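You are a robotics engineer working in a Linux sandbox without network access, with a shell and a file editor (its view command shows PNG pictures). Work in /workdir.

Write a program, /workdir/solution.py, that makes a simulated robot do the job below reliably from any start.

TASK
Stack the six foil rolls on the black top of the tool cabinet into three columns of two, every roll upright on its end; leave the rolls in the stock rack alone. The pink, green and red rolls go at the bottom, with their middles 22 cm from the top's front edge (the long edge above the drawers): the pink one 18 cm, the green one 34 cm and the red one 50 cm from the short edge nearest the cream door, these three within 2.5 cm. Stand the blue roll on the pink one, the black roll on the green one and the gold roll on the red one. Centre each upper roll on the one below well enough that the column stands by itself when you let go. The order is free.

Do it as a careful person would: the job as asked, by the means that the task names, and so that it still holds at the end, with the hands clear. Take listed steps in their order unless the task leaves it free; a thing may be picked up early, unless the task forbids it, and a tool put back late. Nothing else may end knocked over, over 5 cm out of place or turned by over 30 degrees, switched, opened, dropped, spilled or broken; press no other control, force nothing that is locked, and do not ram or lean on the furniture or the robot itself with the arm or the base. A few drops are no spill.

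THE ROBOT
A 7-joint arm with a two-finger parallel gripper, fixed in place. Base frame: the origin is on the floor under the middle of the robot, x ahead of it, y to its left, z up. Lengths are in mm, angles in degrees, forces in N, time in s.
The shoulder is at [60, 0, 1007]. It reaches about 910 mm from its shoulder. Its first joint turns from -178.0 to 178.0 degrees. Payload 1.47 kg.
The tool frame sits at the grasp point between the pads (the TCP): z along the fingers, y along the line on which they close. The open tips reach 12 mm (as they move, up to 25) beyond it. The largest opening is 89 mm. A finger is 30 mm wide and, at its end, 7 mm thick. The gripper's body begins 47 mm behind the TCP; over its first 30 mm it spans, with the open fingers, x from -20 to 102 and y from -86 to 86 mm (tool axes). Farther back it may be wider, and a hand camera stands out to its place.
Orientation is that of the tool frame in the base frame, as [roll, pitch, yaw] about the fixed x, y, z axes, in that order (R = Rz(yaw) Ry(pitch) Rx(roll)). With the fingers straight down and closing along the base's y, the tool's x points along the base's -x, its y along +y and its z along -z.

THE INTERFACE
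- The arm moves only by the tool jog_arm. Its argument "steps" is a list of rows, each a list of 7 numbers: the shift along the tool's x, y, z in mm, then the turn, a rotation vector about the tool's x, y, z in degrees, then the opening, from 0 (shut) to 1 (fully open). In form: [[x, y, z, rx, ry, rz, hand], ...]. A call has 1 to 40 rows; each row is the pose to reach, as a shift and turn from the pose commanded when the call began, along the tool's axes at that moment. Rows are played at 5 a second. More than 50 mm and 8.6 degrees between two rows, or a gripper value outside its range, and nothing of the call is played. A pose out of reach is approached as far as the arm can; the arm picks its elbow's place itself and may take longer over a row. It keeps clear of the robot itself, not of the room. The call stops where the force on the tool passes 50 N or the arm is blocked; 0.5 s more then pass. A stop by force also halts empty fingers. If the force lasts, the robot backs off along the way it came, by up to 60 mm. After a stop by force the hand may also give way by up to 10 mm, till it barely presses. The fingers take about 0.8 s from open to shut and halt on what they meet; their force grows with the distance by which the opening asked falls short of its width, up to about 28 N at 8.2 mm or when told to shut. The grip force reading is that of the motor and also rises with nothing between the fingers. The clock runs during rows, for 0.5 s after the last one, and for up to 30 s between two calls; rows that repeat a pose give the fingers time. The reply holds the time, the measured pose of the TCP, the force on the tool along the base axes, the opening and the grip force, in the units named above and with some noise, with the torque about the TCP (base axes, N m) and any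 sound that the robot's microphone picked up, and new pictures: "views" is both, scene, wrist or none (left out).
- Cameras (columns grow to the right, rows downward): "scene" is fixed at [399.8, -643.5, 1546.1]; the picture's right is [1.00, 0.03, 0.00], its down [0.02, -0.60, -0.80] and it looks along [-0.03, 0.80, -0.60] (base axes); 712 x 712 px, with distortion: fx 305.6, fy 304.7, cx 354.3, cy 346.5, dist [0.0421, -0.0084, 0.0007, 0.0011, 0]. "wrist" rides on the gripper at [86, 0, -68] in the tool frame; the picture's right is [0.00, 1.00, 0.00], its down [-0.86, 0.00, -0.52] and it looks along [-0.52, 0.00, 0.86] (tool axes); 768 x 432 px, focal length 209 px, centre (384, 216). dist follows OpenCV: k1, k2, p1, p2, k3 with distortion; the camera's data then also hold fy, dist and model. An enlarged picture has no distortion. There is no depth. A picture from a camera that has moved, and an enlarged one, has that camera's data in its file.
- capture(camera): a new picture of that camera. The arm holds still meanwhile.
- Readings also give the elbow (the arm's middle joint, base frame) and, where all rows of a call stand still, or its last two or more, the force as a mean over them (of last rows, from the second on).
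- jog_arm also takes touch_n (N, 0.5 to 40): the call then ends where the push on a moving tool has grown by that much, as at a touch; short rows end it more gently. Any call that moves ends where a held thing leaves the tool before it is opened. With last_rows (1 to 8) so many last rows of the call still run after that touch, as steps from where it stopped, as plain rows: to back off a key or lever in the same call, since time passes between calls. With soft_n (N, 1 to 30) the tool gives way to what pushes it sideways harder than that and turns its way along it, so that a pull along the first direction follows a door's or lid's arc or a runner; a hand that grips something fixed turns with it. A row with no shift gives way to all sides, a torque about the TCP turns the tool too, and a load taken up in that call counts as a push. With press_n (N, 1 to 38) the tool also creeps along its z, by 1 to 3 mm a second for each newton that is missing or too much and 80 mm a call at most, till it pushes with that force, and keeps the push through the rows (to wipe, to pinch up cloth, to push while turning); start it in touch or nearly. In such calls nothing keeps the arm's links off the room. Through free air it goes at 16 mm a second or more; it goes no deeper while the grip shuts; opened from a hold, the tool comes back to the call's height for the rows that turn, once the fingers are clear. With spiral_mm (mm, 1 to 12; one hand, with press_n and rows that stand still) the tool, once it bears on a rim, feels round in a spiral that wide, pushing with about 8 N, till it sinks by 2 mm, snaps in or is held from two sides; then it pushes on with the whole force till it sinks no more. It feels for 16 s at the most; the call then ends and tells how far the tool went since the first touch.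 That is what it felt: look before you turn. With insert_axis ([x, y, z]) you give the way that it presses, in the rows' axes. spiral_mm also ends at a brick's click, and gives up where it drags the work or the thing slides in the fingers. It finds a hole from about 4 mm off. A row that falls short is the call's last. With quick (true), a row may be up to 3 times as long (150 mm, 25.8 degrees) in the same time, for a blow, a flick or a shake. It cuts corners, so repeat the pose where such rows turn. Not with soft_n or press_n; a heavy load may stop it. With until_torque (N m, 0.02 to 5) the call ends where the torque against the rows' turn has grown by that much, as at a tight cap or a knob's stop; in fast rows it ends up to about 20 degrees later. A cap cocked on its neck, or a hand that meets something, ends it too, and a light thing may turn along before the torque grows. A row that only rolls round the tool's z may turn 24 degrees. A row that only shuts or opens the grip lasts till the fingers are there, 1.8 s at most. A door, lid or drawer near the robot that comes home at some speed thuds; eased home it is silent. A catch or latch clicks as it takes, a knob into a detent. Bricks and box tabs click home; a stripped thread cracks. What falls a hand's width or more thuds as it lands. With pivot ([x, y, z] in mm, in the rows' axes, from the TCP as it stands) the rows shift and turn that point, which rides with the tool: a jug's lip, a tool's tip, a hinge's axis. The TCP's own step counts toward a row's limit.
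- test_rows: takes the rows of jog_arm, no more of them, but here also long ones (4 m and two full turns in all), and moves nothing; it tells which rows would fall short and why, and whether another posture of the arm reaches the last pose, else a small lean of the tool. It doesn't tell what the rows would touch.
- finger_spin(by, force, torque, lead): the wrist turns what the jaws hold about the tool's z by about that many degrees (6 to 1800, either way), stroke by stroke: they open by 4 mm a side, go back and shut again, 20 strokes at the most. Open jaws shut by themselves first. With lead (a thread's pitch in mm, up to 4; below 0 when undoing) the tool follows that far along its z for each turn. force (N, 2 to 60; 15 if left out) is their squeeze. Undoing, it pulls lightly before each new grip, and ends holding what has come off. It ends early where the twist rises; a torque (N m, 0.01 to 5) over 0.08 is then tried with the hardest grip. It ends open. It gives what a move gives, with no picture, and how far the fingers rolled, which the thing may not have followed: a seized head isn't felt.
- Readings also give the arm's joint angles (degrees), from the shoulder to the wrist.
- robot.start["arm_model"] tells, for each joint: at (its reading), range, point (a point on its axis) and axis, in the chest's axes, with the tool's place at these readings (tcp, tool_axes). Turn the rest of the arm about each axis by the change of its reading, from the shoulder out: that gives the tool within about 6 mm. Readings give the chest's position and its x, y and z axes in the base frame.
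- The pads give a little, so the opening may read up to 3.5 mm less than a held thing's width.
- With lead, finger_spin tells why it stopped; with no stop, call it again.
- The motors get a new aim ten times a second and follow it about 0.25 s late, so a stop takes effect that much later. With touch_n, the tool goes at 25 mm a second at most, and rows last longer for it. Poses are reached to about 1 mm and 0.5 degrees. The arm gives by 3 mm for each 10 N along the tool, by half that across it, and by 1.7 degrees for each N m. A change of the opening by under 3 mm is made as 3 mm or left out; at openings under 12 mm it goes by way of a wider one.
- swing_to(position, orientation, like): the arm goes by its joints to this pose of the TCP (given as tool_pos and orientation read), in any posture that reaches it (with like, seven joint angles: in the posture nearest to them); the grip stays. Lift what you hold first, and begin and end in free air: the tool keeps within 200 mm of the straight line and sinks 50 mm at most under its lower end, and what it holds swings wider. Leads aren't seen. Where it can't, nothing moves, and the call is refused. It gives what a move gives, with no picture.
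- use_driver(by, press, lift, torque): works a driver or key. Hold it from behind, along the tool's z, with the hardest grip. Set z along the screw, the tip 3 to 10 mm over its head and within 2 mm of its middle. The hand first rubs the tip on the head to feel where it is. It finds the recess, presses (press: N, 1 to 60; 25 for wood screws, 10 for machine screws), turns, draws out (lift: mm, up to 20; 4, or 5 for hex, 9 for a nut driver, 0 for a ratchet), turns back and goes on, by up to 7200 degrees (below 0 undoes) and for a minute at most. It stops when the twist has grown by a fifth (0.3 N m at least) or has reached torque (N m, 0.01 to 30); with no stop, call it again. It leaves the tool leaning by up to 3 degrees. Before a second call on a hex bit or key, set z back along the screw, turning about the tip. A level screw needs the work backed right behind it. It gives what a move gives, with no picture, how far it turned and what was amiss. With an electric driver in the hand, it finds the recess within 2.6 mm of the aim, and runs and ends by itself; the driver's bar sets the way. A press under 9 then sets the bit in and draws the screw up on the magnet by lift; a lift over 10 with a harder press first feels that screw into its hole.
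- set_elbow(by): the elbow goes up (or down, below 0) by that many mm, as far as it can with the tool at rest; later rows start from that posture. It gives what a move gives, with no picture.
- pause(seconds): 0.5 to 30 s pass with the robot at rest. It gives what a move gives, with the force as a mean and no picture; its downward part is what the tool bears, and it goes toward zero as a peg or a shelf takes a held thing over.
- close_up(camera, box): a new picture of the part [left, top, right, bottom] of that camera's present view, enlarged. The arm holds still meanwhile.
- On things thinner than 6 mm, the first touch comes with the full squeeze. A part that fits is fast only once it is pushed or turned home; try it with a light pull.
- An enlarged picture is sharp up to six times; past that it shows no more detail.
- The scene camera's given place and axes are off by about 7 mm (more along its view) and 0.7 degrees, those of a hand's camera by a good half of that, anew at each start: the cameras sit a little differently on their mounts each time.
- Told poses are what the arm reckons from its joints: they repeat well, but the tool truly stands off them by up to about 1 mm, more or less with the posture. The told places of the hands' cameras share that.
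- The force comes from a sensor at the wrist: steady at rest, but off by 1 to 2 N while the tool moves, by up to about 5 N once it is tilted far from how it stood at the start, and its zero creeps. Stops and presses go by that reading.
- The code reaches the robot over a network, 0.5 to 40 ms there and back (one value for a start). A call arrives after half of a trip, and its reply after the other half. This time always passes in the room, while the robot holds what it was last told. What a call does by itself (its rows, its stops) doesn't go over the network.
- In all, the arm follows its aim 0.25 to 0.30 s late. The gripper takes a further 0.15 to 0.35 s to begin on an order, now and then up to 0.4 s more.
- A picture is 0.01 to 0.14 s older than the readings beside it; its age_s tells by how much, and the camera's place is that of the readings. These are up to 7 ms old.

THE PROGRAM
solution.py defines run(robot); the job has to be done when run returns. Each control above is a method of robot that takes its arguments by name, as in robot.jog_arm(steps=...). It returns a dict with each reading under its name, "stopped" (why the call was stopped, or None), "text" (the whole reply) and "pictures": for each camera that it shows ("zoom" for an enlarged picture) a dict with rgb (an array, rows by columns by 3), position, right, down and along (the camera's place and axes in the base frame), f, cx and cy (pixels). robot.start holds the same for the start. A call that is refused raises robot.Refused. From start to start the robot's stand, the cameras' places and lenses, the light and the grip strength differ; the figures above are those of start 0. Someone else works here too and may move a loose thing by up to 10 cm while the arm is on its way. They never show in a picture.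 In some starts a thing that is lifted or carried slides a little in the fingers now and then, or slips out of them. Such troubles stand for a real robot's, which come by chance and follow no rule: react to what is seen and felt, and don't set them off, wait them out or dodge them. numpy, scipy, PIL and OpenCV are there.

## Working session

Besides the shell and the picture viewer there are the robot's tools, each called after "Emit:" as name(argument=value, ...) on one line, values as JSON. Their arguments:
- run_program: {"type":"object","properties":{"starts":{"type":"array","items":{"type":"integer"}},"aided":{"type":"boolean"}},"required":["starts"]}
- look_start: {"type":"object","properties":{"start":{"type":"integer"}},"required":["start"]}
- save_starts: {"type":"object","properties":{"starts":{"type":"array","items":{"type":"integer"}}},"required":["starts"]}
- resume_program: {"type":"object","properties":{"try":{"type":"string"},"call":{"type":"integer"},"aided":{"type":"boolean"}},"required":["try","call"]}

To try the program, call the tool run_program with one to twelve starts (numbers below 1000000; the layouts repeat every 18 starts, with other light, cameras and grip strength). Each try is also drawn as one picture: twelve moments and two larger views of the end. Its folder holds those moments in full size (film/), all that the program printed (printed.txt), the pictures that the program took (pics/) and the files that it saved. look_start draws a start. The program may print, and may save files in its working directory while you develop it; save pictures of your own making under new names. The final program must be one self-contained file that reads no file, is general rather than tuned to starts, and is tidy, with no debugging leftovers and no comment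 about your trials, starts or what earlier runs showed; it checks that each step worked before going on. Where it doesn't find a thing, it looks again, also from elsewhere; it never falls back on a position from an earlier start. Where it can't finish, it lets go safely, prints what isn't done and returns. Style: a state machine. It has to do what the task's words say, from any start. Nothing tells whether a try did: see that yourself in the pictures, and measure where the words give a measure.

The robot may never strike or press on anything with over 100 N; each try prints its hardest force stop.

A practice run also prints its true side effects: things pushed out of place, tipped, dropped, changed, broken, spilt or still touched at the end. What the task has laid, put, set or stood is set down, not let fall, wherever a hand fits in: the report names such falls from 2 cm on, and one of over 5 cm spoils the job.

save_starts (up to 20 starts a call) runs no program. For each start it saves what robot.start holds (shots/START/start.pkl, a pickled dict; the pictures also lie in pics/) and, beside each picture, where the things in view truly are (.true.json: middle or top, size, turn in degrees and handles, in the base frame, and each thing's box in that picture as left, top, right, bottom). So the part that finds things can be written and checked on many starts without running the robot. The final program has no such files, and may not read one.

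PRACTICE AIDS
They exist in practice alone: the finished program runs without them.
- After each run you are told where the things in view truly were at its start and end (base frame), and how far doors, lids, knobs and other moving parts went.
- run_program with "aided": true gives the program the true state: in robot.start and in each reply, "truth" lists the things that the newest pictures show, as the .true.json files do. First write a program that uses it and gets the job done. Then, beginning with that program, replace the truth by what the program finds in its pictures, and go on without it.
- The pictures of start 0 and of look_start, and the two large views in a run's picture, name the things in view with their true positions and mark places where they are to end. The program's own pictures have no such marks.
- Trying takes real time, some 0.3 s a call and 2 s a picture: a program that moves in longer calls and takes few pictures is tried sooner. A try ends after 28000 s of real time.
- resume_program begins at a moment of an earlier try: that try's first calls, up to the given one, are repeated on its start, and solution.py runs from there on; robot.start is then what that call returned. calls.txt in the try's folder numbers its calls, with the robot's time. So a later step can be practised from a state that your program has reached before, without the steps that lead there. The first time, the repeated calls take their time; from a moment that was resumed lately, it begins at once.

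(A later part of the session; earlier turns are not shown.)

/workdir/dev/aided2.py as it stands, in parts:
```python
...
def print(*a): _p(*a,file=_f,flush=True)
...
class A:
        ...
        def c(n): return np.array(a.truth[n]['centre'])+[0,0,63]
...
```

```bash
cd /workdir; ls runs/005_start0 runs/005_start0/pics | head -20; cut -c1-210 runs/005_start0/log.txt | head -48; cat > dev/mont.py <<'E'
import sys,pickle,numpy as np,cv2
def mont(ims,cols,out,scale=1):
    ims=[cv2.resize(i,None,fx=scale,fy=scale,interpolation=cv2.INTER_AREA) if scale!=1 else i for i in ims]
    h=max(i.shape[0] for i in ims);w=max(i.shape[1] for i in ims)
    M=np.zeros((h*((len(ims)+cols-1)//cols),w*cols,3),np.uint8)
    for k,i in enumerate(ims):
        if i.ndim==2: i=np.dstack([i]*3)
        M[k//cols*h:k//cols*h+i.shape[0],k%cols*w:k%cols*w+i.shape[1]]=i
    cv2.imwrite(out,M[...,::-1])
def lab(i,t):
    i=np.ascontiguousarray(i).copy();cv2.putText(i,t,(5,20),0,.7,(255,0,255),2);return i
E
python3 -c "
import sys;sys.path.insert(0,'dev')
from mont import *
L=pickle.load(open('runs/005_start0/log.pkl','rb'))
print([t for t,r in L])
g=lambda r:(r['pictures'].get('wrist') or r['pictures']['zoom'])['rgb']
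idx=[2,3,4,5,6,7,9,10,12]+[i for i,(t,r) in enumerate(L) if t in('blue carry','blue back','final')]
mont([lab(g(L[i][1]),L[i][0]) for i in idx],3,'/tmp/a.png',.8)
"
```

```text
runs/005_start0:
calls.txt
film
film.png
log.pkl
log.txt
pics
printed.txt
solution.py

runs/005_start0/pics:
000_scene.json
000_scene.png
000_wrist.json
000_wrist.png
002_scene.json
002_scene.png
002_wrist.json
002_wrist.png
004_wrist.json
start 0.0 [185.5, 260.5, 1311.5] [-180.0, 0.0, 179.9] F [0.0, 0.0, 0.0] M [0.0, 0.0, 0.0] w 88.7 0.1 [62.1, -15.6, 1.4, 71.8, 0.5, 123.8, -116.1] None []
<class 'list'>
roll 1.8 [185.9, 260.8, 1312.0] [179.9, 0.2, 64.1] F [0.3, -0.1, 0.4] M [0.04, 0.06, 0.0] w 88.7 0.1 [41.1, -16.1, 15.1, 71.2, 4.9, 124.4, -5.7] None []
survey 3.8 [286.5, 305.1, 1300.2] [-179.6, -35.2, 53.3] F [0.4, 0.3, -0.4] M [0.0, 0.02, 0.01] w 88.7 0.1 [39.2, -35.6, 7.2, 106.7, 8.9, 73.6, -6.8] None []
swing 4.8 [287.0, 304.7, 1300.0] [179.9, -34.9, 53.6] F [0.4, 0.1, -0.1] M [0.0, 0.04, 0.03] w 88.7 0.2 [53.2, -34.9, 0.0, 106.6, 0.1, 73.4, -0.3] None []
survey ['stopped', 'text', 'taken', 'truth', 'pictures'] taken
survey 4.8 [287.0, 304.7, 1300.0] [179.9, -34.9, 53.6] F [0.4, 0.1, -0.1] M [0.0, 0.04, 0.03] w 88.7 0.2 [53.2, -34.9, 0.0, 106.6, 0.1, 73.4, -0.3] None []
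zoom ['stopped', 'text', '2.00 times; it has an f, cx and cy of its own', 'truth', 'pictures'] 2.00 times; it has an f, cx and cy of its own
zoom 4.8 [287.0, 304.7, 1300.0] [179.9, -34.9, 53.6] F [0.4, 0.1, -0.1] M [0.0, 0.04, 0.03] w 88.7 0.2 [53.2, -34.9, 0.0, 106.6, 0.1, 73.4, -0.3] None []
{'position': array([ 305.9,  331. , 1405.7]), 'right': array([ 8.042e-01, -5.944e-01,  4.000e-04]), 'down': array([-0.5931, -0.8025, -0.0647]), 'along': array([ 0.0389,  0.0518, -0.9979]), 'f': 417.8, 'cx': 384
survey 6.7 [436.6, 225.2, 1259.6] [-179.8, -34.8, 23.1] F [0.5, -0.3, 0.2] M [0.03, 0.06, 0.03] w 88.7 0.1 [38.1, -27.8, -3.0, 108.9, -8.8, 64.8, 13.2] None []
survey 9.9 [153.0, 508.2, 1259.0] [179.5, -34.9, 83.9] F [0.0, -0.4, 0.1] M [0.04, 0.0, 0.01] w 88.7 0.1 [63.7, -14.1, 12.2, 97.5, 7.6, 61.7, -8.8] None []
up 10.9 [153.2, 508.0, 1260.2] [179.5, -34.9, 83.8] F [0.3, -0.2, -0.1] M [0.05, 0.04, 0.03] w 88.7 0.1 [63.7, -14.1, 12.2, 97.3, 7.6, 61.9, -8.8] None []
red over 12.2 [177.3, 573.0, 1260.2] [-179.7, -35.0, 78.1] F [0.3, -0.3, 0.2] M [0.02, 0.04, 0.03] w 88.7 0.1 [62.7, -0.4, 15.6, 83.4, 0.4, 61.9, 0.0] None []
red near 13.8 [174.2, 558.9, 1155.7] [179.8, -35.1, 78.9] F [0.2, 0.0, 0.1] M [0.0, 0.02, 0.01] w 88.7 0.1 [61.8, -7.5, 15.6, 108.4, 3.5, 43.8, -2.8] None []
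red down 15.6 [176.4, 573.1, 1060.1] [179.8, -35.0, 78.4] F [0.5, 0.0, 0.5] M [-0.04, 0.06, 0.04] w 88.7 0.0 [61.2, -2.6, 17.2, 118.9, 1.0, 28.6, -0.6] None []
red shut 17.5 [176.7, 573.0, 1060.3] [-180.0, -35.1, 78.4] F [-0.5, 0.2, 3.1] M [-0.03, -0.01, 0.04] w 60.8 28.1 [61.2, -2.6, 17.1, 119.0, 1.5, 28.4, -0.9] None []
red lift 19.3 [177.1, 572.8, 1083.9] [-179.8, -35.0, 78.2] F [0.0, 0.2, -3.0] M [-0.02, 0.0, -0.01] w 60.8 27.5 [61.0, -3.6, 17.1, 116.0, 2.1, 32.4, -1.3] None []
red carry 22.1 [317.1, 615.2, 1085.6] [179.9, -34.9, 67.5] F [0.1, 0.1, -3.1] M [0.0, 0.01, 0.01] w 60.8 27.8 [60.6, 12.5, 7.3, 96.4, -2.6, 36.3, 1.4] None []
{'name': 'red foil roll', 'centre': [317.0, 615.0, 1048.0], 'size': [61.0, 61.0, 125.0], 'yaw': 34.0, 'tilt': 0, 'foot_top_z': [985.0, 1110.0]}
red lower 24.9 [318.2, 615.1, 1060.4] [179.8, -35.0, 67.6] F [0.3, -0.6, -1.6] M [0.01, 0.0, 0.02] w 60.8 27.3 [60.4, 13.2, 7.5, 99.8, -3.0, 32.1, 1.6] stopped in row 11: the force on the tool changed by as muc
clock: 24.9
tool_pos: [318.2, 615.1, 1060.4]
orientation: [179.8, -35.0, 67.6]
force: [0.3, -0.6, -1.6]
moment: [0.01, 0.0, 0.02]
gripper_width: 60.8
grip_force: 27.3
joint angles: [60.4, 13.2, 7.5, 99.8, -3.0, 32.1, 1.6]
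elbow: [112.0, 105.9, 1280.0]
joints allow a turn about the tool's z of: [180.0, -210.0]
chest position: [0.1, 0.1, 1007.0]
chest axes: [[1.0, 0.0, 0.0], [0.0, 1.0, 0.0], [0.0, 0.0, 1.0]]
stopped in row 11: the force on the tool changed by as much as was asked; the commanded pose now lies on the row's line, as far along as the tool got
red open 26.9 [318.2, 615.1, 1060.4] [179.9, -35.0, 67.1] F [0.2, -0.2, -0.3] M [0.06, 0.01, 0.01] w 88.7 0.1 [60.6, 13.2, 7.2, 99.8, -3.5, 32.1, 2.5] None []
red back 28.6 [312.8, 601.5, 1140.7] [179.9, -35.1, 67.5] F [-0.2, -0.2, -0.3] M [0.05, -0.02, -0.01] w 88.7 0.2 [59.6, 9.0, 8.3, 92.0, -2.0, 43.9, 0.9] None []
{'name': 'red foil roll', 'centre': [318.0, 615.0, 1022.0], 'size': [61.0, 61.0, 125.0], 'yaw': 34.0, 'tilt': 0, 'foot_top_z': [960.0, 1085.0]}
up 30.2 [312.6, 601.2, 1259.7] [179.9, -35.1, 67.5] F [0.1, -0.2, 0.2] M [0.02, 0.01, 0.01] w 88.7 0.2 [60.2, 15.2, 9.3, 63.9, -3.4, 66.0, 1.3] None []
green over 32.6 [381.9, 353.5, 1260.0] [-179.9, -35.1, 47.5] F [0.1, -0.5, 0.3] M [0.05, 0.03, 0.02] w 88.7 0.1 [50.7, -21.1, -2.2, 104.0, -1.3, 62.0, 1.1] None []
green near 34.2 [372.4, 341.6, 1155.5] [-179.9, -35.0, 47.5] F [0.0, -0.1, 0.0] M [0.02, 0.0, 0.01] w 88.7 0.0 [49.6, -28.0, -1.7, 126.8, -1.2, 46.2, 0.9] None []
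green down 36.0 [382.0, 353.3, 1059.9] [-179.9, -34.9, 47.5] F [0.2, -0.1, 0.1] M [0.02, 0.03, 0.03] w 88.7 0.1 [49.0, -23.4, -1.3, 139.0, -0.9, 29.5, 0.8] None []
green shut 38.1 [381.9, 353.3, 1060.0] [-179.9, -34.9, 47.5] F [0.2, 0.1, -0.1] M [0.0, 0.0, 0.04] w 59.9 27.7 [49.0, -23.4, -1.3, 139.0, -0.9, 29.5, 0.8] None []
green lift 39.9 [381.9, 352.9, 1085.2] [-179.9, -34.9, 47.5] F [0.1, 0.3, -2.9] M [-0.05, 0.01, -0.02] w 59.9 27.9 [48.9, -24.4, -1.1, 135.6, -0.8, 33.9, 0.7] None []
green carry 42.7 [429.9, 502.4, 1083.9] [179.7, -34.8, 53.9] F [0.1, -0.2, -2.9] M [0.02, 0.02, 0.02] w 59.9 27.9 [50.9, 4.1, 2.8, 107.2, -0.7, 33.9, 0.3] None []
{'name': 'green foil roll', 'centre': [430.0, 503.0, 1047.0], 'size': [60.0, 60.0, 125.0], 'yaw': 51.0, 'tilt': 0, 'foot_top_z': [984.0, 1109.0]}
green lower 45.5 [430.6, 501.5, 1060.1] [-179.9, -35.2, 53.7] F [-0.1, 0.0, -1.5] M [0.0, 0.0, 0.0] w 59.9 27.5 [50.5, 4.8, 3.1, 110.6, -0.1, 29.4, -0.2] stopped in row 11: the force on the tool changed by as m
clock: 45.5
tool_pos: [430.6, 501.5, 1060.1]
['start', 'survey', 'survey', 'zoom', 'survey', 'survey', 'red over', 'red near', 'red down', 'red shut', 'red lift', 'red carry', 'red lower', 'red back', 'green over', 'green near', 'green down', 'green shut', 'green lift', 'green carry', 'green lower', 'green back', 'pink over', 'pink near', 'pink down', 'pink shut', 'pink lift', 'pink carry', 'pink lower', 'pink back', 'blue over', 'blue near', 'blue down', 'blue shut', 'blue lift', 'blue raise', 'blue carry', 'blue lower', 'blue back', 'black over', 'black near', 'black down', 'black shut', 'black lift', 'black raise', 'black carry', 'black lower', 'black back', 'gold over', 'gold near', 'gold down', 'gold shut', 'gold lift', 'gold raise', 'gold carry', 'gold lower', 'gold back',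 'final']
```

View /tmp/a.png

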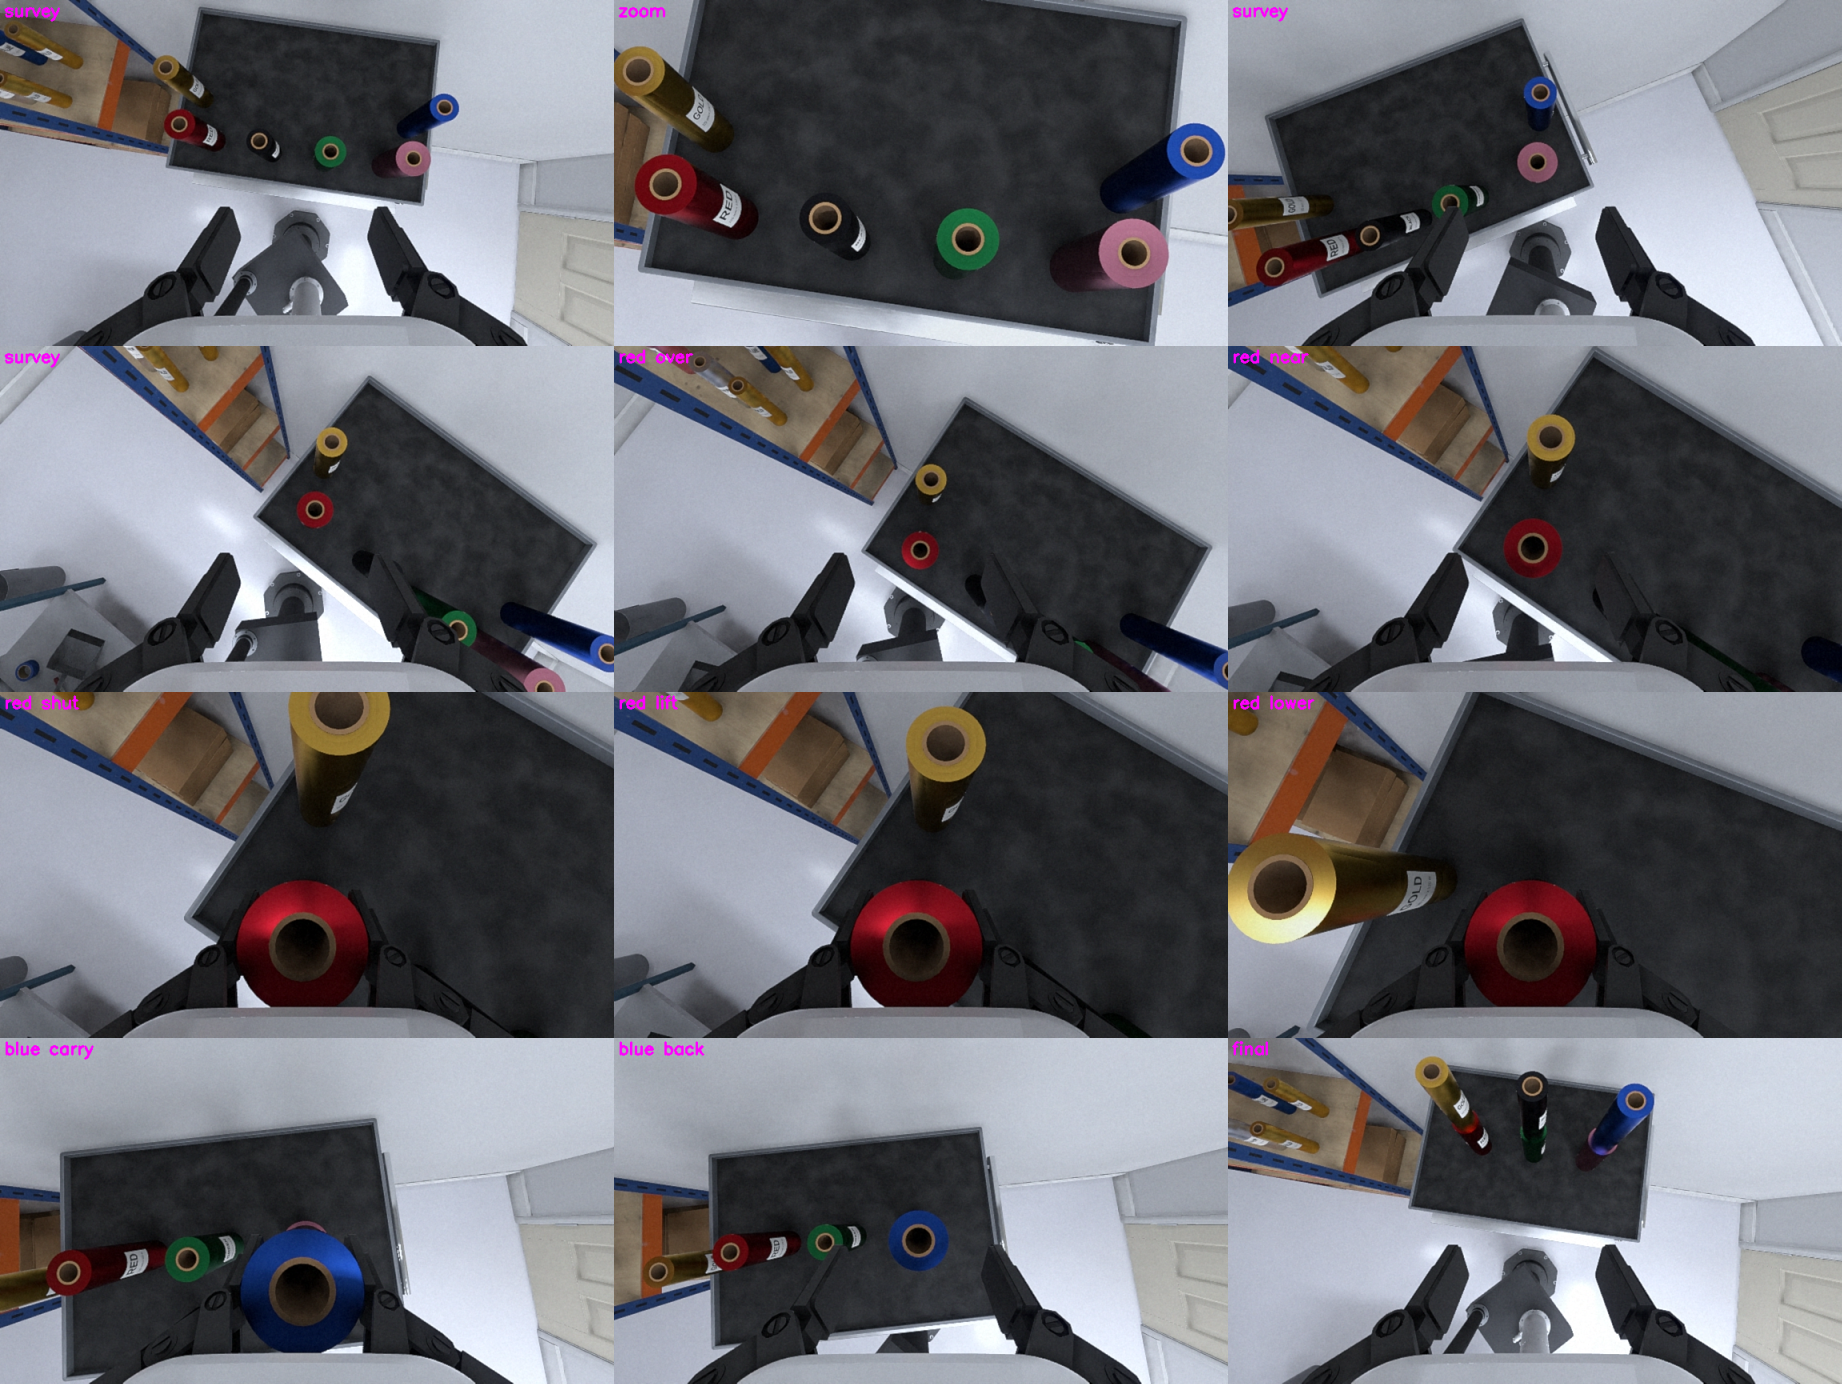

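Emit:
run_program(starts=[1,2,3,4,5,6,7,8,9,10], aided=true)

```text
start 1: the program ran to its end; ended at 138 s after 72 calls; force stops 0; side effects: none; picture: runs/006_start1/film.png
truly, at the start (base frame, mm): pink foil roll middle [502.0, 177.0, 1022.0], turned 45.0 degrees; tool cabinet top top [437.0, 437.0, 960.0], turned -45.0 degrees; blue foil roll middle [615.0, 219.0, 1022.0], turned 45.0 degrees; green foil roll middle [382.0, 283.0, 1022.0], turned 45.0 degrees; black foil roll middle [283.0, 382.0, 1022.0], turned 45.0 degrees; red foil roll middle [177.0, 502.0, 1022.0], turned 45.0 degrees; gold foil roll middle [219.0, 615.0, 1022.0], turned 45.0 degrees
truly, at the end (base frame, mm): pink foil roll middle [544.0, 319.0, 1022.0], turned 57.0 degrees; tool cabinet top top [437.0, 437.0, 960.0], turned -45.0 degrees; blue foil roll middle [545.0, 320.0, 1147.0], turned 57.0 degrees; green foil roll middle [431.0, 431.0, 1022.0], turned 57.0 degrees; black foil roll middle [434.0, 436.0, 1147.0], turned 35.0 degrees; red foil roll middle [317.0, 544.0, 1022.0], turned 33.0 degrees; gold foil roll middle [317.0, 544.0, 1147.0], turned 35.0 degrees
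truly, parts that move: top tool cabinet drawer slides from 0 (shut) to 375 (open) mm: 0 at the start, 0 to 0 on the way, 0 at the end

start 2: the program ran to its end; ended at 141 s after 72 calls; force stops 0; side effects: none; picture: runs/006_start2/film.png
truly, at the start (base frame, mm): pink foil roll middle [537.0, 212.0, 1022.0], turned 45.0 degrees; tool cabinet top top [472.0, 472.0, 960.0], turned -45.0 degrees; blue foil roll middle [651.0, 254.0, 1022.0], turned 45.0 degrees; green foil roll middle [417.0, 318.0, 1022.0], turned 45.0 degrees; black foil roll middle [318.0, 417.0, 1022.0], turned 45.0 degrees; red foil roll middle [212.0, 537.0, 1022.0], turned 45.0 degrees; gold foil roll middle [255.0, 650.0, 1022.0], turned 45.0 degrees
truly, at the end (base frame, mm): pink foil roll middle [580.0, 353.0, 1022.0], turned 55.0 degrees; tool cabinet top top [472.0, 472.0, 960.0], turned -45.0 degrees; blue foil roll middle [579.0, 354.0, 1147.0], turned 56.0 degrees; green foil roll middle [466.0, 467.0, 1022.0], turned 53.0 degrees; black foil roll middle [466.0, 467.0, 1147.0], turned 36.0 degrees; red foil roll middle [352.0, 579.0, 1022.0], turned 34.0 degrees; gold foil roll middle [352.0, 579.0, 1147.0], turned 35.0 degrees
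truly, parts that move: top tool cabinet drawer slides from 0 (shut) to 375 (open) mm: 0 at the start, 0 to 0 on the way, 0 at the end

start 3: the program ran to its end; ended at 140 s after 72 calls; force stops 0; side effects: none; picture: runs/006_start3/film.png
truly, at the start (base frame, mm): pink foil roll middle [608.0, 71.0, 1022.0], turned 45.0 degrees; tool cabinet top top [543.0, 331.0, 960.0], turned -45.0 degrees; blue foil roll middle [721.0, 113.0, 1022.0], turned 45.0 degrees; green foil roll middle [488.0, 177.0, 1022.0], turned 45.0 degrees; black foil roll middle [389.0, 276.0, 1022.0], turned 45.0 degrees; red foil roll middle [283.0, 396.0, 1022.0], turned 45.0 degrees; gold foil roll middle [325.0, 509.0, 1022.0], turned 45.0 degrees
truly, at the end (base frame, mm): pink foil roll middle [650.0, 211.0, 1022.0], turned 61.0 degrees; tool cabinet top top [543.0, 331.0, 960.0], turned -45.0 degrees; blue foil roll middle [651.0, 211.0, 1147.0], turned 55.0 degrees; green foil roll middle [536.0, 324.0, 1022.0], turned 56.0 degrees; black foil roll middle [536.0, 323.0, 1147.0], turned 39.0 degrees; red foil roll middle [423.0, 438.0, 1022.0], turned 35.0 degrees; gold foil roll middle [422.0, 438.0, 1147.0], turned 33.0 degrees
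truly, parts that move: top tool cabinet drawer slides from 0 (shut) to 375 (open) mm: 0 at the start, 0 to 0 on the way, 0 at the end; second tool cabinet drawer slides from 0 (shut) to 375 (open) mm: 0 at the start, 0 to 0 on the way, 0 at the end; third tool cabinet drawer slides from 0 (shut) to 375 (open) mm: 0 at the start, 0 to 0 on the way, 0 at the end

start 4: the program ran to its end; ended at 140 s after 72 calls; force stops 0; side effects: none; picture: runs/006_start4/film.png
truly, at the start (base frame, mm): pink foil roll middle [502.0, 247.0, 1022.0], turned 45.0 degrees; tool cabinet top top [437.0, 508.0, 960.0], turned -45.0 degrees; blue foil roll middle [615.0, 290.0, 1022.0], turned 45.0 degrees; green foil roll middle [382.0, 353.0, 1022.0], turned 45.0 degrees; black foil roll middle [283.0, 452.0, 1022.0], turned 45.0 degrees; red foil roll middle [177.0, 573.0, 1022.0], turned 45.0 degrees; gold foil roll middle [219.0, 686.0, 1022.0], turned 45.0 degrees
truly, at the end (base frame, mm): pink foil roll middle [544.0, 389.0, 1022.0], turned 54.0 degrees; tool cabinet top top [437.0, 508.0, 960.0], turned -45.0 degrees; blue foil roll middle [545.0, 390.0, 1147.0], turned 56.0 degrees; green foil roll middle [431.0, 502.0, 1022.0], turned 51.0 degrees; black foil roll middle [430.0, 502.0, 1147.0], turned 35.0 degrees; red foil roll middle [317.0, 615.0, 1022.0], turned 34.0 degrees; gold foil roll middle [317.0, 615.0, 1147.0], turned 36.0 degrees
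truly, parts that move: top tool cabinet drawer slides from 0 (shut) to 375 (open) mm: 0 at the start, 0 to 0 on the way, 0 at the end

start 5: the program ran to its end; ended at 138 s after 72 calls; force stops 0; side effects: none; picture: runs/006_start5/film.png
truly, at the start (base frame, mm): pink foil roll middle [502.0, 177.0, 1022.0], turned 45.0 degrees; tool cabinet top top [437.0, 437.0, 960.0], turned -45.0 degrees; blue foil roll middle [615.0, 219.0, 1022.0], turned 45.0 degrees; green foil roll middle [382.0, 283.0, 1022.0], turned 45.0 degrees; black foil roll middle [283.0, 382.0, 1022.0], turned 45.0 degrees; red foil roll middle [177.0, 502.0, 1022.0], turned 45.0 degrees; gold foil roll middle [219.0, 615.0, 1022.0], turned 45.0 degrees
truly, at the end (base frame, mm): pink foil roll middle [543.0, 318.0, 1022.0], turned 57.0 degrees; tool cabinet top top [437.0, 437.0, 960.0], turned -45.0 degrees; blue foil roll middle [543.0, 319.0, 1147.0], turned 57.0 degrees; green foil roll middle [430.0, 432.0, 1022.0], turned 53.0 degrees; black foil roll middle [429.0, 433.0, 1147.0], turned 35.0 degrees; red foil roll middle [317.0, 544.0, 1022.0], turned 31.0 degrees; gold foil roll middle [316.0, 545.0, 1147.0], turned 34.0 degrees
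truly, parts that move: top tool cabinet drawer slides from 0 (shut) to 375 (open) mm: 0 at the start, 0 to 0 on the way, 0 at the end

start 6: the program ran to its end; ended at 142 s after 72 calls; force stops 0; side effects: none; picture: runs/006_start6/film.png
truly, at the start (base frame, mm): pink foil roll middle [537.0, 212.0, 1022.0], turned 45.0 degrees; tool cabinet top top [472.0, 472.0, 960.0], turned -45.0 degrees; blue foil roll middle [651.0, 254.0, 1022.0], turned 45.0 degrees; green foil roll middle [417.0, 318.0, 1022.0], turned 45.0 degrees; black foil roll middle [318.0, 417.0, 1022.0], turned 45.0 degrees; red foil roll middle [212.0, 537.0, 1022.0], turned 45.0 degrees; gold foil roll middle [255.0, 650.0, 1022.0], turned 45.0 degrees
truly, at the end (base frame, mm): pink foil roll middle [579.0, 353.0, 1022.0], turned 55.0 degrees; tool cabinet top top [472.0, 472.0, 960.0], turned -45.0 degrees; blue foil roll middle [579.0, 353.0, 1147.0], turned 56.0 degrees; green foil roll middle [466.0, 466.0, 1022.0], turned 53.0 degrees; black foil roll middle [467.0, 468.0, 1147.0], turned 34.0 degrees; red foil roll middle [352.0, 580.0, 1022.0], turned 34.0 degrees; gold foil roll middle [352.0, 581.0, 1147.0], turned 35.0 degrees
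truly, parts that move: top tool cabinet drawer slides from 0 (shut) to 375 (open) mm: 0 at the start, 0 to 0 on the way, 0 at the end

start 7: the program ran to its end; ended at 140 s after 72 calls; force stops 0; side effects: none; picture: runs/006_start7/film.png
truly, at the start (base frame, mm): pink foil roll middle [608.0, 71.0, 1022.0], turned 45.0 degrees; tool cabinet top top [543.0, 331.0, 960.0], turned -45.0 degrees; blue foil roll middle [721.0, 113.0, 1022.0], turned 45.0 degrees; green foil roll middle [488.0, 177.0, 1022.0], turned 45.0 degrees; black foil roll middle [389.0, 276.0, 1022.0], turned 45.0 degrees; red foil roll middle [283.0, 396.0, 1022.0], turned 45.0 degrees; gold foil roll middle [325.0, 509.0, 1022.0], turned 45.0 degrees
truly, at the end (base frame, mm): pink foil roll middle [651.0, 213.0, 1022.0], turned 58.0 degrees; tool cabinet top top [543.0, 331.0, 960.0], turned -45.0 degrees; blue foil roll middle [650.0, 213.0, 1147.0], turned 56.0 degrees; green foil roll middle [537.0, 326.0, 1022.0], turned 57.0 degrees; black foil roll middle [537.0, 326.0, 1147.0], turned 39.0 degrees; red foil roll middle [423.0, 438.0, 1022.0], turned 35.0 degrees; gold foil roll middle [422.0, 438.0, 1147.0], turned 34.0 degrees
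truly, parts that move: top tool cabinet drawer slides from 0 (shut) to 375 (open) mm: 0 at the start, 0 to 0 on the way, 0 at the end; second tool cabinet drawer slides from 0 (shut) to 375 (open) mm: 0 at the start, 0 to 0 on the way, 0 at the end; third tool cabinet drawer slides from 0 (shut) to 375 (open) mm: 0 at the start, 0 to 0 on the way, 0 at the end

start 8: the program ran to its end; ended at 139 s after 72 calls; force stops 0; side effects: none; picture: runs/006_start8/film.png
truly, at the start (base frame, mm): pink foil roll middle [502.0, 247.0, 1022.0], turned 45.0 degrees; tool cabinet top top [437.0, 508.0, 960.0], turned -45.0 degrees; blue foil roll middle [615.0, 290.0, 1022.0], turned 45.0 degrees; green foil roll middle [382.0, 353.0, 1022.0], turned 45.0 degrees; black foil roll middle [283.0, 452.0, 1022.0], turned 45.0 degrees; red foil roll middle [177.0, 573.0, 1022.0], turned 45.0 degrees; gold foil roll middle [219.0, 686.0, 1022.0], turned 45.0 degrees
truly, at the end (base frame, mm): pink foil roll middle [543.0, 390.0, 1022.0], turned 55.0 degrees; tool cabinet top top [437.0, 508.0, 960.0], turned -45.0 degrees; blue foil roll middle [543.0, 391.0, 1147.0], turned 56.0 degrees; green foil roll middle [430.0, 503.0, 1022.0], turned 51.0 degrees; black foil roll middle [429.0, 505.0, 1147.0], turned 35.0 degrees; red foil roll middle [316.0, 616.0, 1022.0], turned 34.0 degrees; gold foil roll middle [314.0, 616.0, 1147.0], turned 36.0 degrees
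truly, parts that move: top tool cabinet drawer slides from 0 (shut) to 375 (open) mm: 0 at the start, 0 to 0 on the way, 0 at the end

start 9: the program ran to its end; ended at 139 s after 72 calls; force stops 0; side effects: none; picture: runs/006_start9/film.png
truly, at the start (base frame, mm): pink foil roll middle [502.0, 177.0, 1022.0], turned 45.0 degrees; tool cabinet top top [437.0, 437.0, 960.0], turned -45.0 degrees; blue foil roll middle [615.0, 219.0, 1022.0], turned 45.0 degrees; green foil roll middle [382.0, 283.0, 1022.0], turned 45.0 degrees; black foil roll middle [283.0, 382.0, 1022.0], turned 45.0 degrees; red foil roll middle [177.0, 502.0, 1022.0], turned 45.0 degrees; gold foil roll middle [219.0, 615.0, 1022.0], turned 45.0 degrees
truly, at the end (base frame, mm): pink foil roll middle [544.0, 317.0, 1022.0], turned 53.0 degrees; tool cabinet top top [437.0, 437.0, 960.0], turned -45.0 degrees; blue foil roll middle [545.0, 318.0, 1147.0], turned 50.0 degrees; green foil roll middle [431.0, 431.0, 1022.0], turned 53.0 degrees; black foil roll middle [431.0, 431.0, 1147.0], turned 34.0 degrees; red foil roll middle [317.0, 544.0, 1022.0], turned 33.0 degrees; gold foil roll middle [316.0, 544.0, 1147.0], turned 31.0 degrees
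truly, parts that move: top tool cabinet drawer slides from 0 (shut) to 375 (open) mm: 0 at the start, 0 to 0 on the way, 0 at the end

start 10: the program ran to its end; ended at 141 s after 72 calls; force stops 0; side effects: none; picture: runs/006_start10/film.png
truly, at the start (base frame, mm): pink foil roll middle [537.0, 212.0, 1022.0], turned 45.0 degrees; tool cabinet top top [472.0, 472.0, 960.0], turned -45.0 degrees; blue foil roll middle [651.0, 254.0, 1022.0], turned 45.0 degrees; green foil roll middle [417.0, 318.0, 1022.0], turned 45.0 degrees; black foil roll middle [318.0, 417.0, 1022.0], turned 45.0 degrees; red foil roll middle [212.0, 537.0, 1022.0], turned 45.0 degrees; gold foil roll middle [255.0, 650.0, 1022.0], turned 45.0 degrees
truly, at the end (base frame, mm): pink foil roll middle [580.0, 352.0, 1022.0], turned 55.0 degrees; tool cabinet top top [472.0, 472.0, 960.0], turned -45.0 degrees; blue foil roll middle [580.0, 352.0, 1147.0], turned 55.0 degrees; green foil roll middle [467.0, 466.0, 1022.0], turned 52.0 degrees; black foil roll middle [470.0, 469.0, 1147.0], turned 34.0 degrees; red foil roll middle [353.0, 579.0, 1022.0], turned 34.0 degrees; gold foil roll middle [355.0, 579.0, 1147.0], turned 34.0 degrees
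truly, parts that move: top tool cabinet drawer slides from 0 (shut) to 375 (open) mm: 0 at the start, 0 to 0 on the way, 0 at the end; second tool cabinet drawer slides from 0 (shut) to 375 (open) mm: 0 at the start, 0 to 0 on the way, 0 at the end; third tool cabinet drawer slides from 0 (shut) to 375 (open) mm: 0 at the start, 0 to 0 on the way, 0 at the end
```

```bash
cd /workdir; grep -l MOVED runs/006*/log.txt; grep -h MOVED runs/006*/log.txt; python3 -c "
import sys;sys.path.insert(0,'dev')
from mont import *
for s in range(1,11):
    L=pickle.load(open(f'runs/006_start{s}/log.pkl','rb'))
    first={}
    out=[]
    for t,r in L:
        T={x['name'].split()[0]:x for x in r['truth'] if 'foil' in x['name']}
        w=t.split()
        if len(w)==2 and w[1] in('lift','raise','carry','lower') and w[0] in T:
            x=T[w[0]];d=np.array(x['centre'])-r['tool_pos']
            if np.abs(d-[0,0,-37.5]).max()>2.2 or x['tilt']>1: out.append((t,d.round().tolist(),x['tilt']))
        if len(w)==2 and w[1]=='over' and w[0] in T:
            if np.linalg.norm(np.array(T[w[0]]['centre'][:2])-r['tool_pos'][:2])>5: out.append((t,'moved'))
    print(s,out)
    print('    ',[(t[:3],r['gripper_width'],r['grip_force'],r['force'][2]) for t,r in L if 'carry' in t])
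"
```

```text
1 [('black raise', [-0.0, 1.0, -42.0], 3), ('black carry', [0.0, 1.0, -48.0], 5), ('black lower', [0.0, 0.0, -48.0], 4)]
     [('red', 60.7, 28.2, -2.8), ('gre', 59.6, 26.9, -2.7), ('pin', 66.7, 28.4, -3.1), ('blu', 56.8, 28.5, -2.0), ('bla', 48.8, 27.7, -1.4), ('gol', 52.4, 28.3, -1.8)]
2 []
     [('red', 60.9, 27.7, -3.1), ('gre', 60.1, 27.7, -3.4), ('pin', 66.4, 27.8, -4.3), ('blu', 56.5, 27.9, -2.9), ('bla', 49.1, 27.5, -2.3), ('gol', 52.5, 27.4, -2.2)]
3 []
     [('red', 58.8, 28.4, -2.7), ('gre', 59.7, 27.9, -2.9), ('pin', 65.6, 25.8, -3.7), ('blu', 56.8, 27.8, -2.2), ('bla', 50.3, 27.3, -1.8), ('gol', 50.8, 27.4, -2.1)]
4 []
     [('red', 60.8, 23.7, -2.4), ('gre', 59.9, 24.0, -2.4), ('pin', 64.8, 23.8, -3.4), ('blu', 55.6, 23.7, -2.0), ('bla', 49.7, 23.9, -1.4), ('gol', 52.4, 23.6, -1.9)]
5 []
     [('red', 60.5, 24.1, -3.0), ('gre', 60.1, 24.4, -3.0), ('pin', 66.7, 24.5, -3.8), ('blu', 56.9, 25.3, -2.8), ('bla', 48.8, 24.5, -2.0), ('gol', 52.3, 24.8, -2.1)]
6 [('black raise', [-0.0, 1.0, -42.0], 3), ('black carry', [0.0, 0.0, -42.0], 3), ('black lower', [0.0, 1.0, -41.0], 3)]
     [('red', 60.7, 28.2, -2.7), ('gre', 59.9, 28.2, -2.5), ('pin', 66.2, 28.0, -3.6), ('blu', 56.2, 28.4, -2.3), ('bla', 48.8, 26.2, -1.6), ('gol', 52.5, 27.8, -1.6)]
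7 []
     [('red', 58.8, 27.8, -3.3), ('gre', 59.6, 27.7, -3.5), ('pin', 66.4, 27.6, -4.3), ('blu', 56.8, 27.6, -2.8), ('bla', 50.4, 27.5, -2.1), ('gol', 50.7, 28.1, -2.2)]
8 []
     [('red', 60.8, 27.8, -2.9), ('gre', 60.0, 27.8, -2.9), ('pin', 65.4, 27.5, -3.8), ('blu', 55.5, 27.5, -2.3), ('bla', 49.8, 26.7, -1.5), ('gol', 52.4, 28.3, -2.1)]
9 [('gold raise', [-1.0, -0.0, -41.0], 0), ('gold carry', [-0.0, -1.0, -40.0], 0), ('gold lower', [-1.0, -0.0, -41.0], 1)]
     [('red', 60.8, 25.6, -3.3), ('gre', 60.0, 25.7, -3.3), ('pin', 66.1, 23.9, -4.3), ('blu', 55.5, 25.0, -2.9), ('bla', 48.6, 25.5, -2.4), ('gol', 52.1, 25.6, -2.3)]
10 [('black raise', [1.0, 1.0, -43.0], 3), ('black carry', [2.0, 0.0, -42.0], 3), ('black lower', [1.0, 0.0, -42.0], 3)]
     [('red', 60.9, 27.7, -3.0), ('gre', 60.0, 27.6, -2.9), ('pin', 66.5, 28.2, -3.8), ('blu', 56.4, 27.6, -2.7), ('bla', 48.8, 27.4, -1.9), ('gol', 52.4, 27.0, -1.8)]
```

```bash
cd /workdir; cat > /tmp/p.py <<'E'
import sys;sys.path.insert(0,'dev')
from mont import *
def proj(c,P):
    d=P-c['position'];z=d@c['along']
    return np.stack([c['cx']+c['f']*(d@c['right'])/z,c['cy']+c['f']*(d@c['down'])/z],-1)
def patch(c,p,h=45,n=90):
    g=np.linspace(-h,h,n);X,Y=np.meshgrid(g,-g)
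    uv=proj(c,np.stack([X+p[0],Y+p[1],0*X+p[2]],-1)).astype('f4')
    return cv2.remap(c['rgb'],uv[...,0],uv[...,1],cv2.INTER_CUBIC)
ims=[]
for s in range(1,11):
    L=pickle.load(open(f'runs/006_start{s}/log.pkl','rb'))
    for tag in ('survey','near','lift'):
      for n in 'pink green red blue black gold'.split():
        r=L[2][1] if tag=='survey' else [r for t,r in L if t==n+' '+tag][0]
        T={x['name'].split()[0]:x for x in r['truth'] if 'foil' in x['name']}
        ims.append(patch(r['pictures']['wrist'],np.array(T[n]['centre'])+[0,0,62.7],n=100))
mont(ims,18,'/tmp/a.png')
E
python3 /tmp/p.py
```

```text
(no output)
```

View /tmp/a.png

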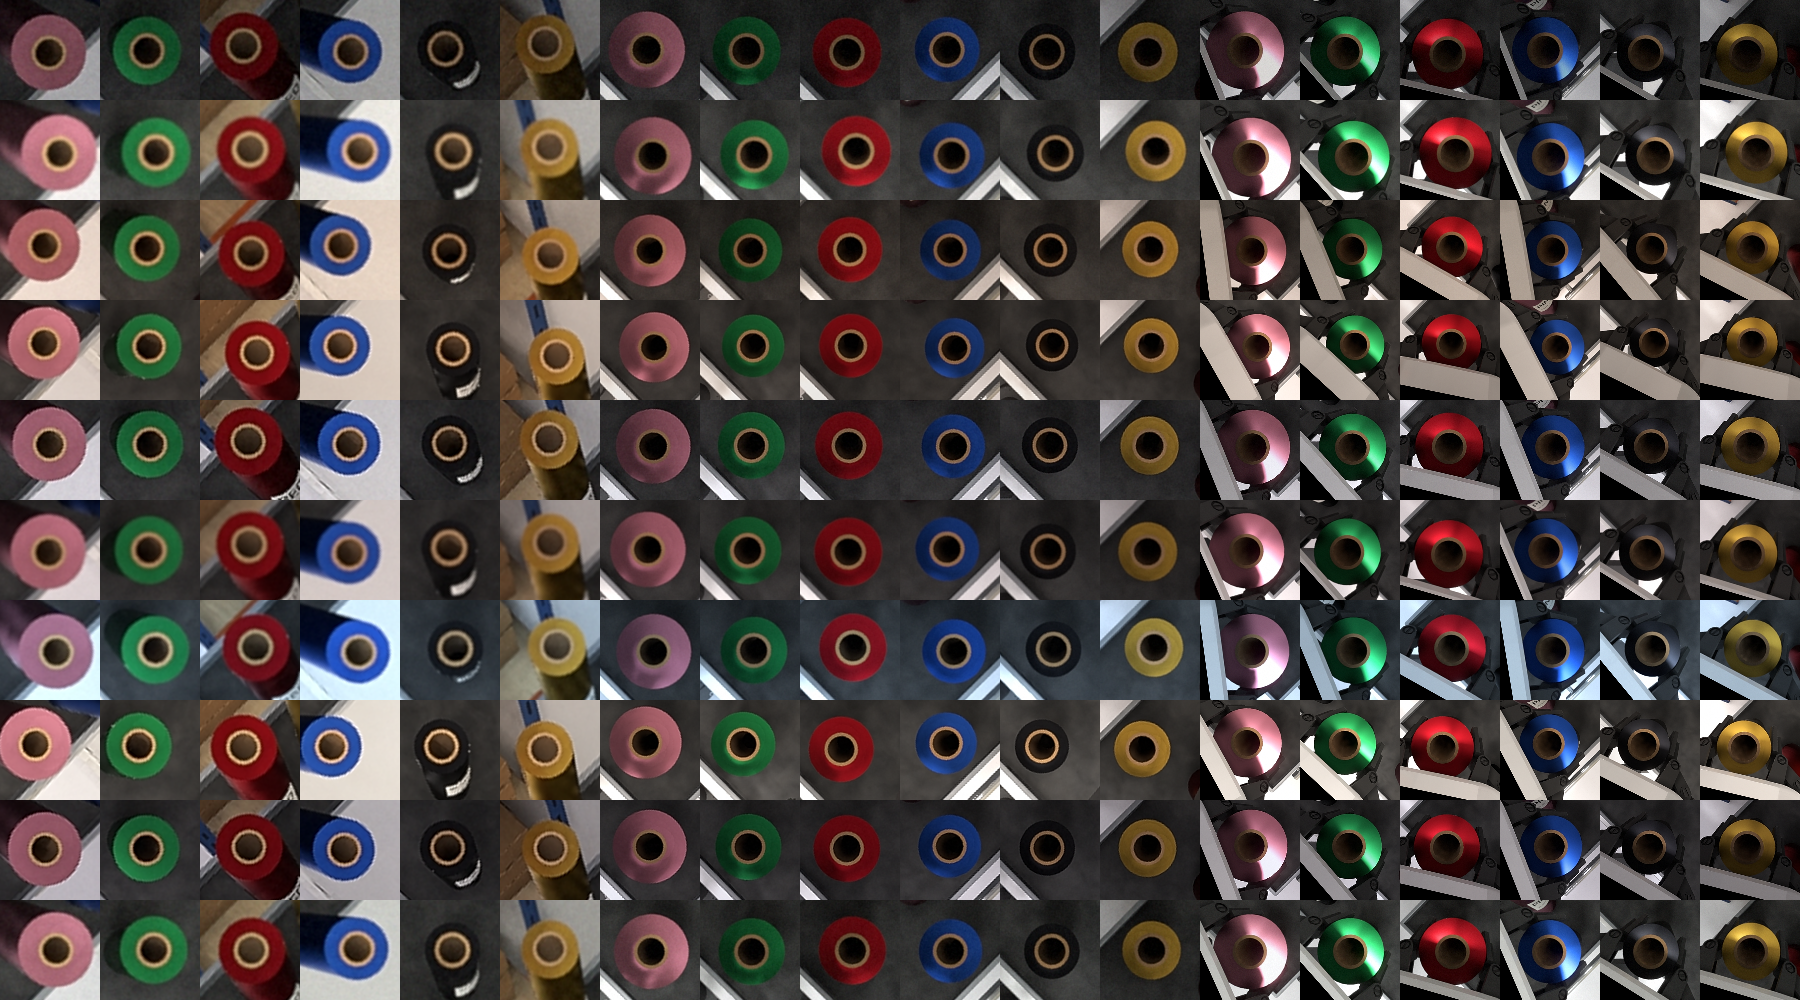

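```bash
cd /workdir; cat > /tmp/p2.py <<'E'
exec(open('/tmp/p.py').read().split('ims=[]')[0])
ims=[];ims2=[]
for s in range(1,11):
    L=pickle.load(open(f'runs/006_start{s}/log.pkl','rb'))
    r=L[2][1];c=r['pictures']['wrist']
    top=np.array([x for x in r['truth'] if 'cabinet top' in x['name']][0]['top'])
    U,V=np.meshgrid(np.arange(-420,420,1.5),np.arange(300,-300,-1.5))
    P=top+U[...,None]*[.7071,-.7071,0]+V[...,None]*[.7071,.7071,0]
    uv=proj(c,P).astype('f4')
    ims.append(cv2.remap(c['rgb'],uv[...,0],uv[...,1],cv2.INTER_CUBIC))
    ims2.append(c['rgb'])
mont(ims[:9],3,'/tmp/a.png')
E
python3 /tmp/p2.py
```

```text
(no output)
```

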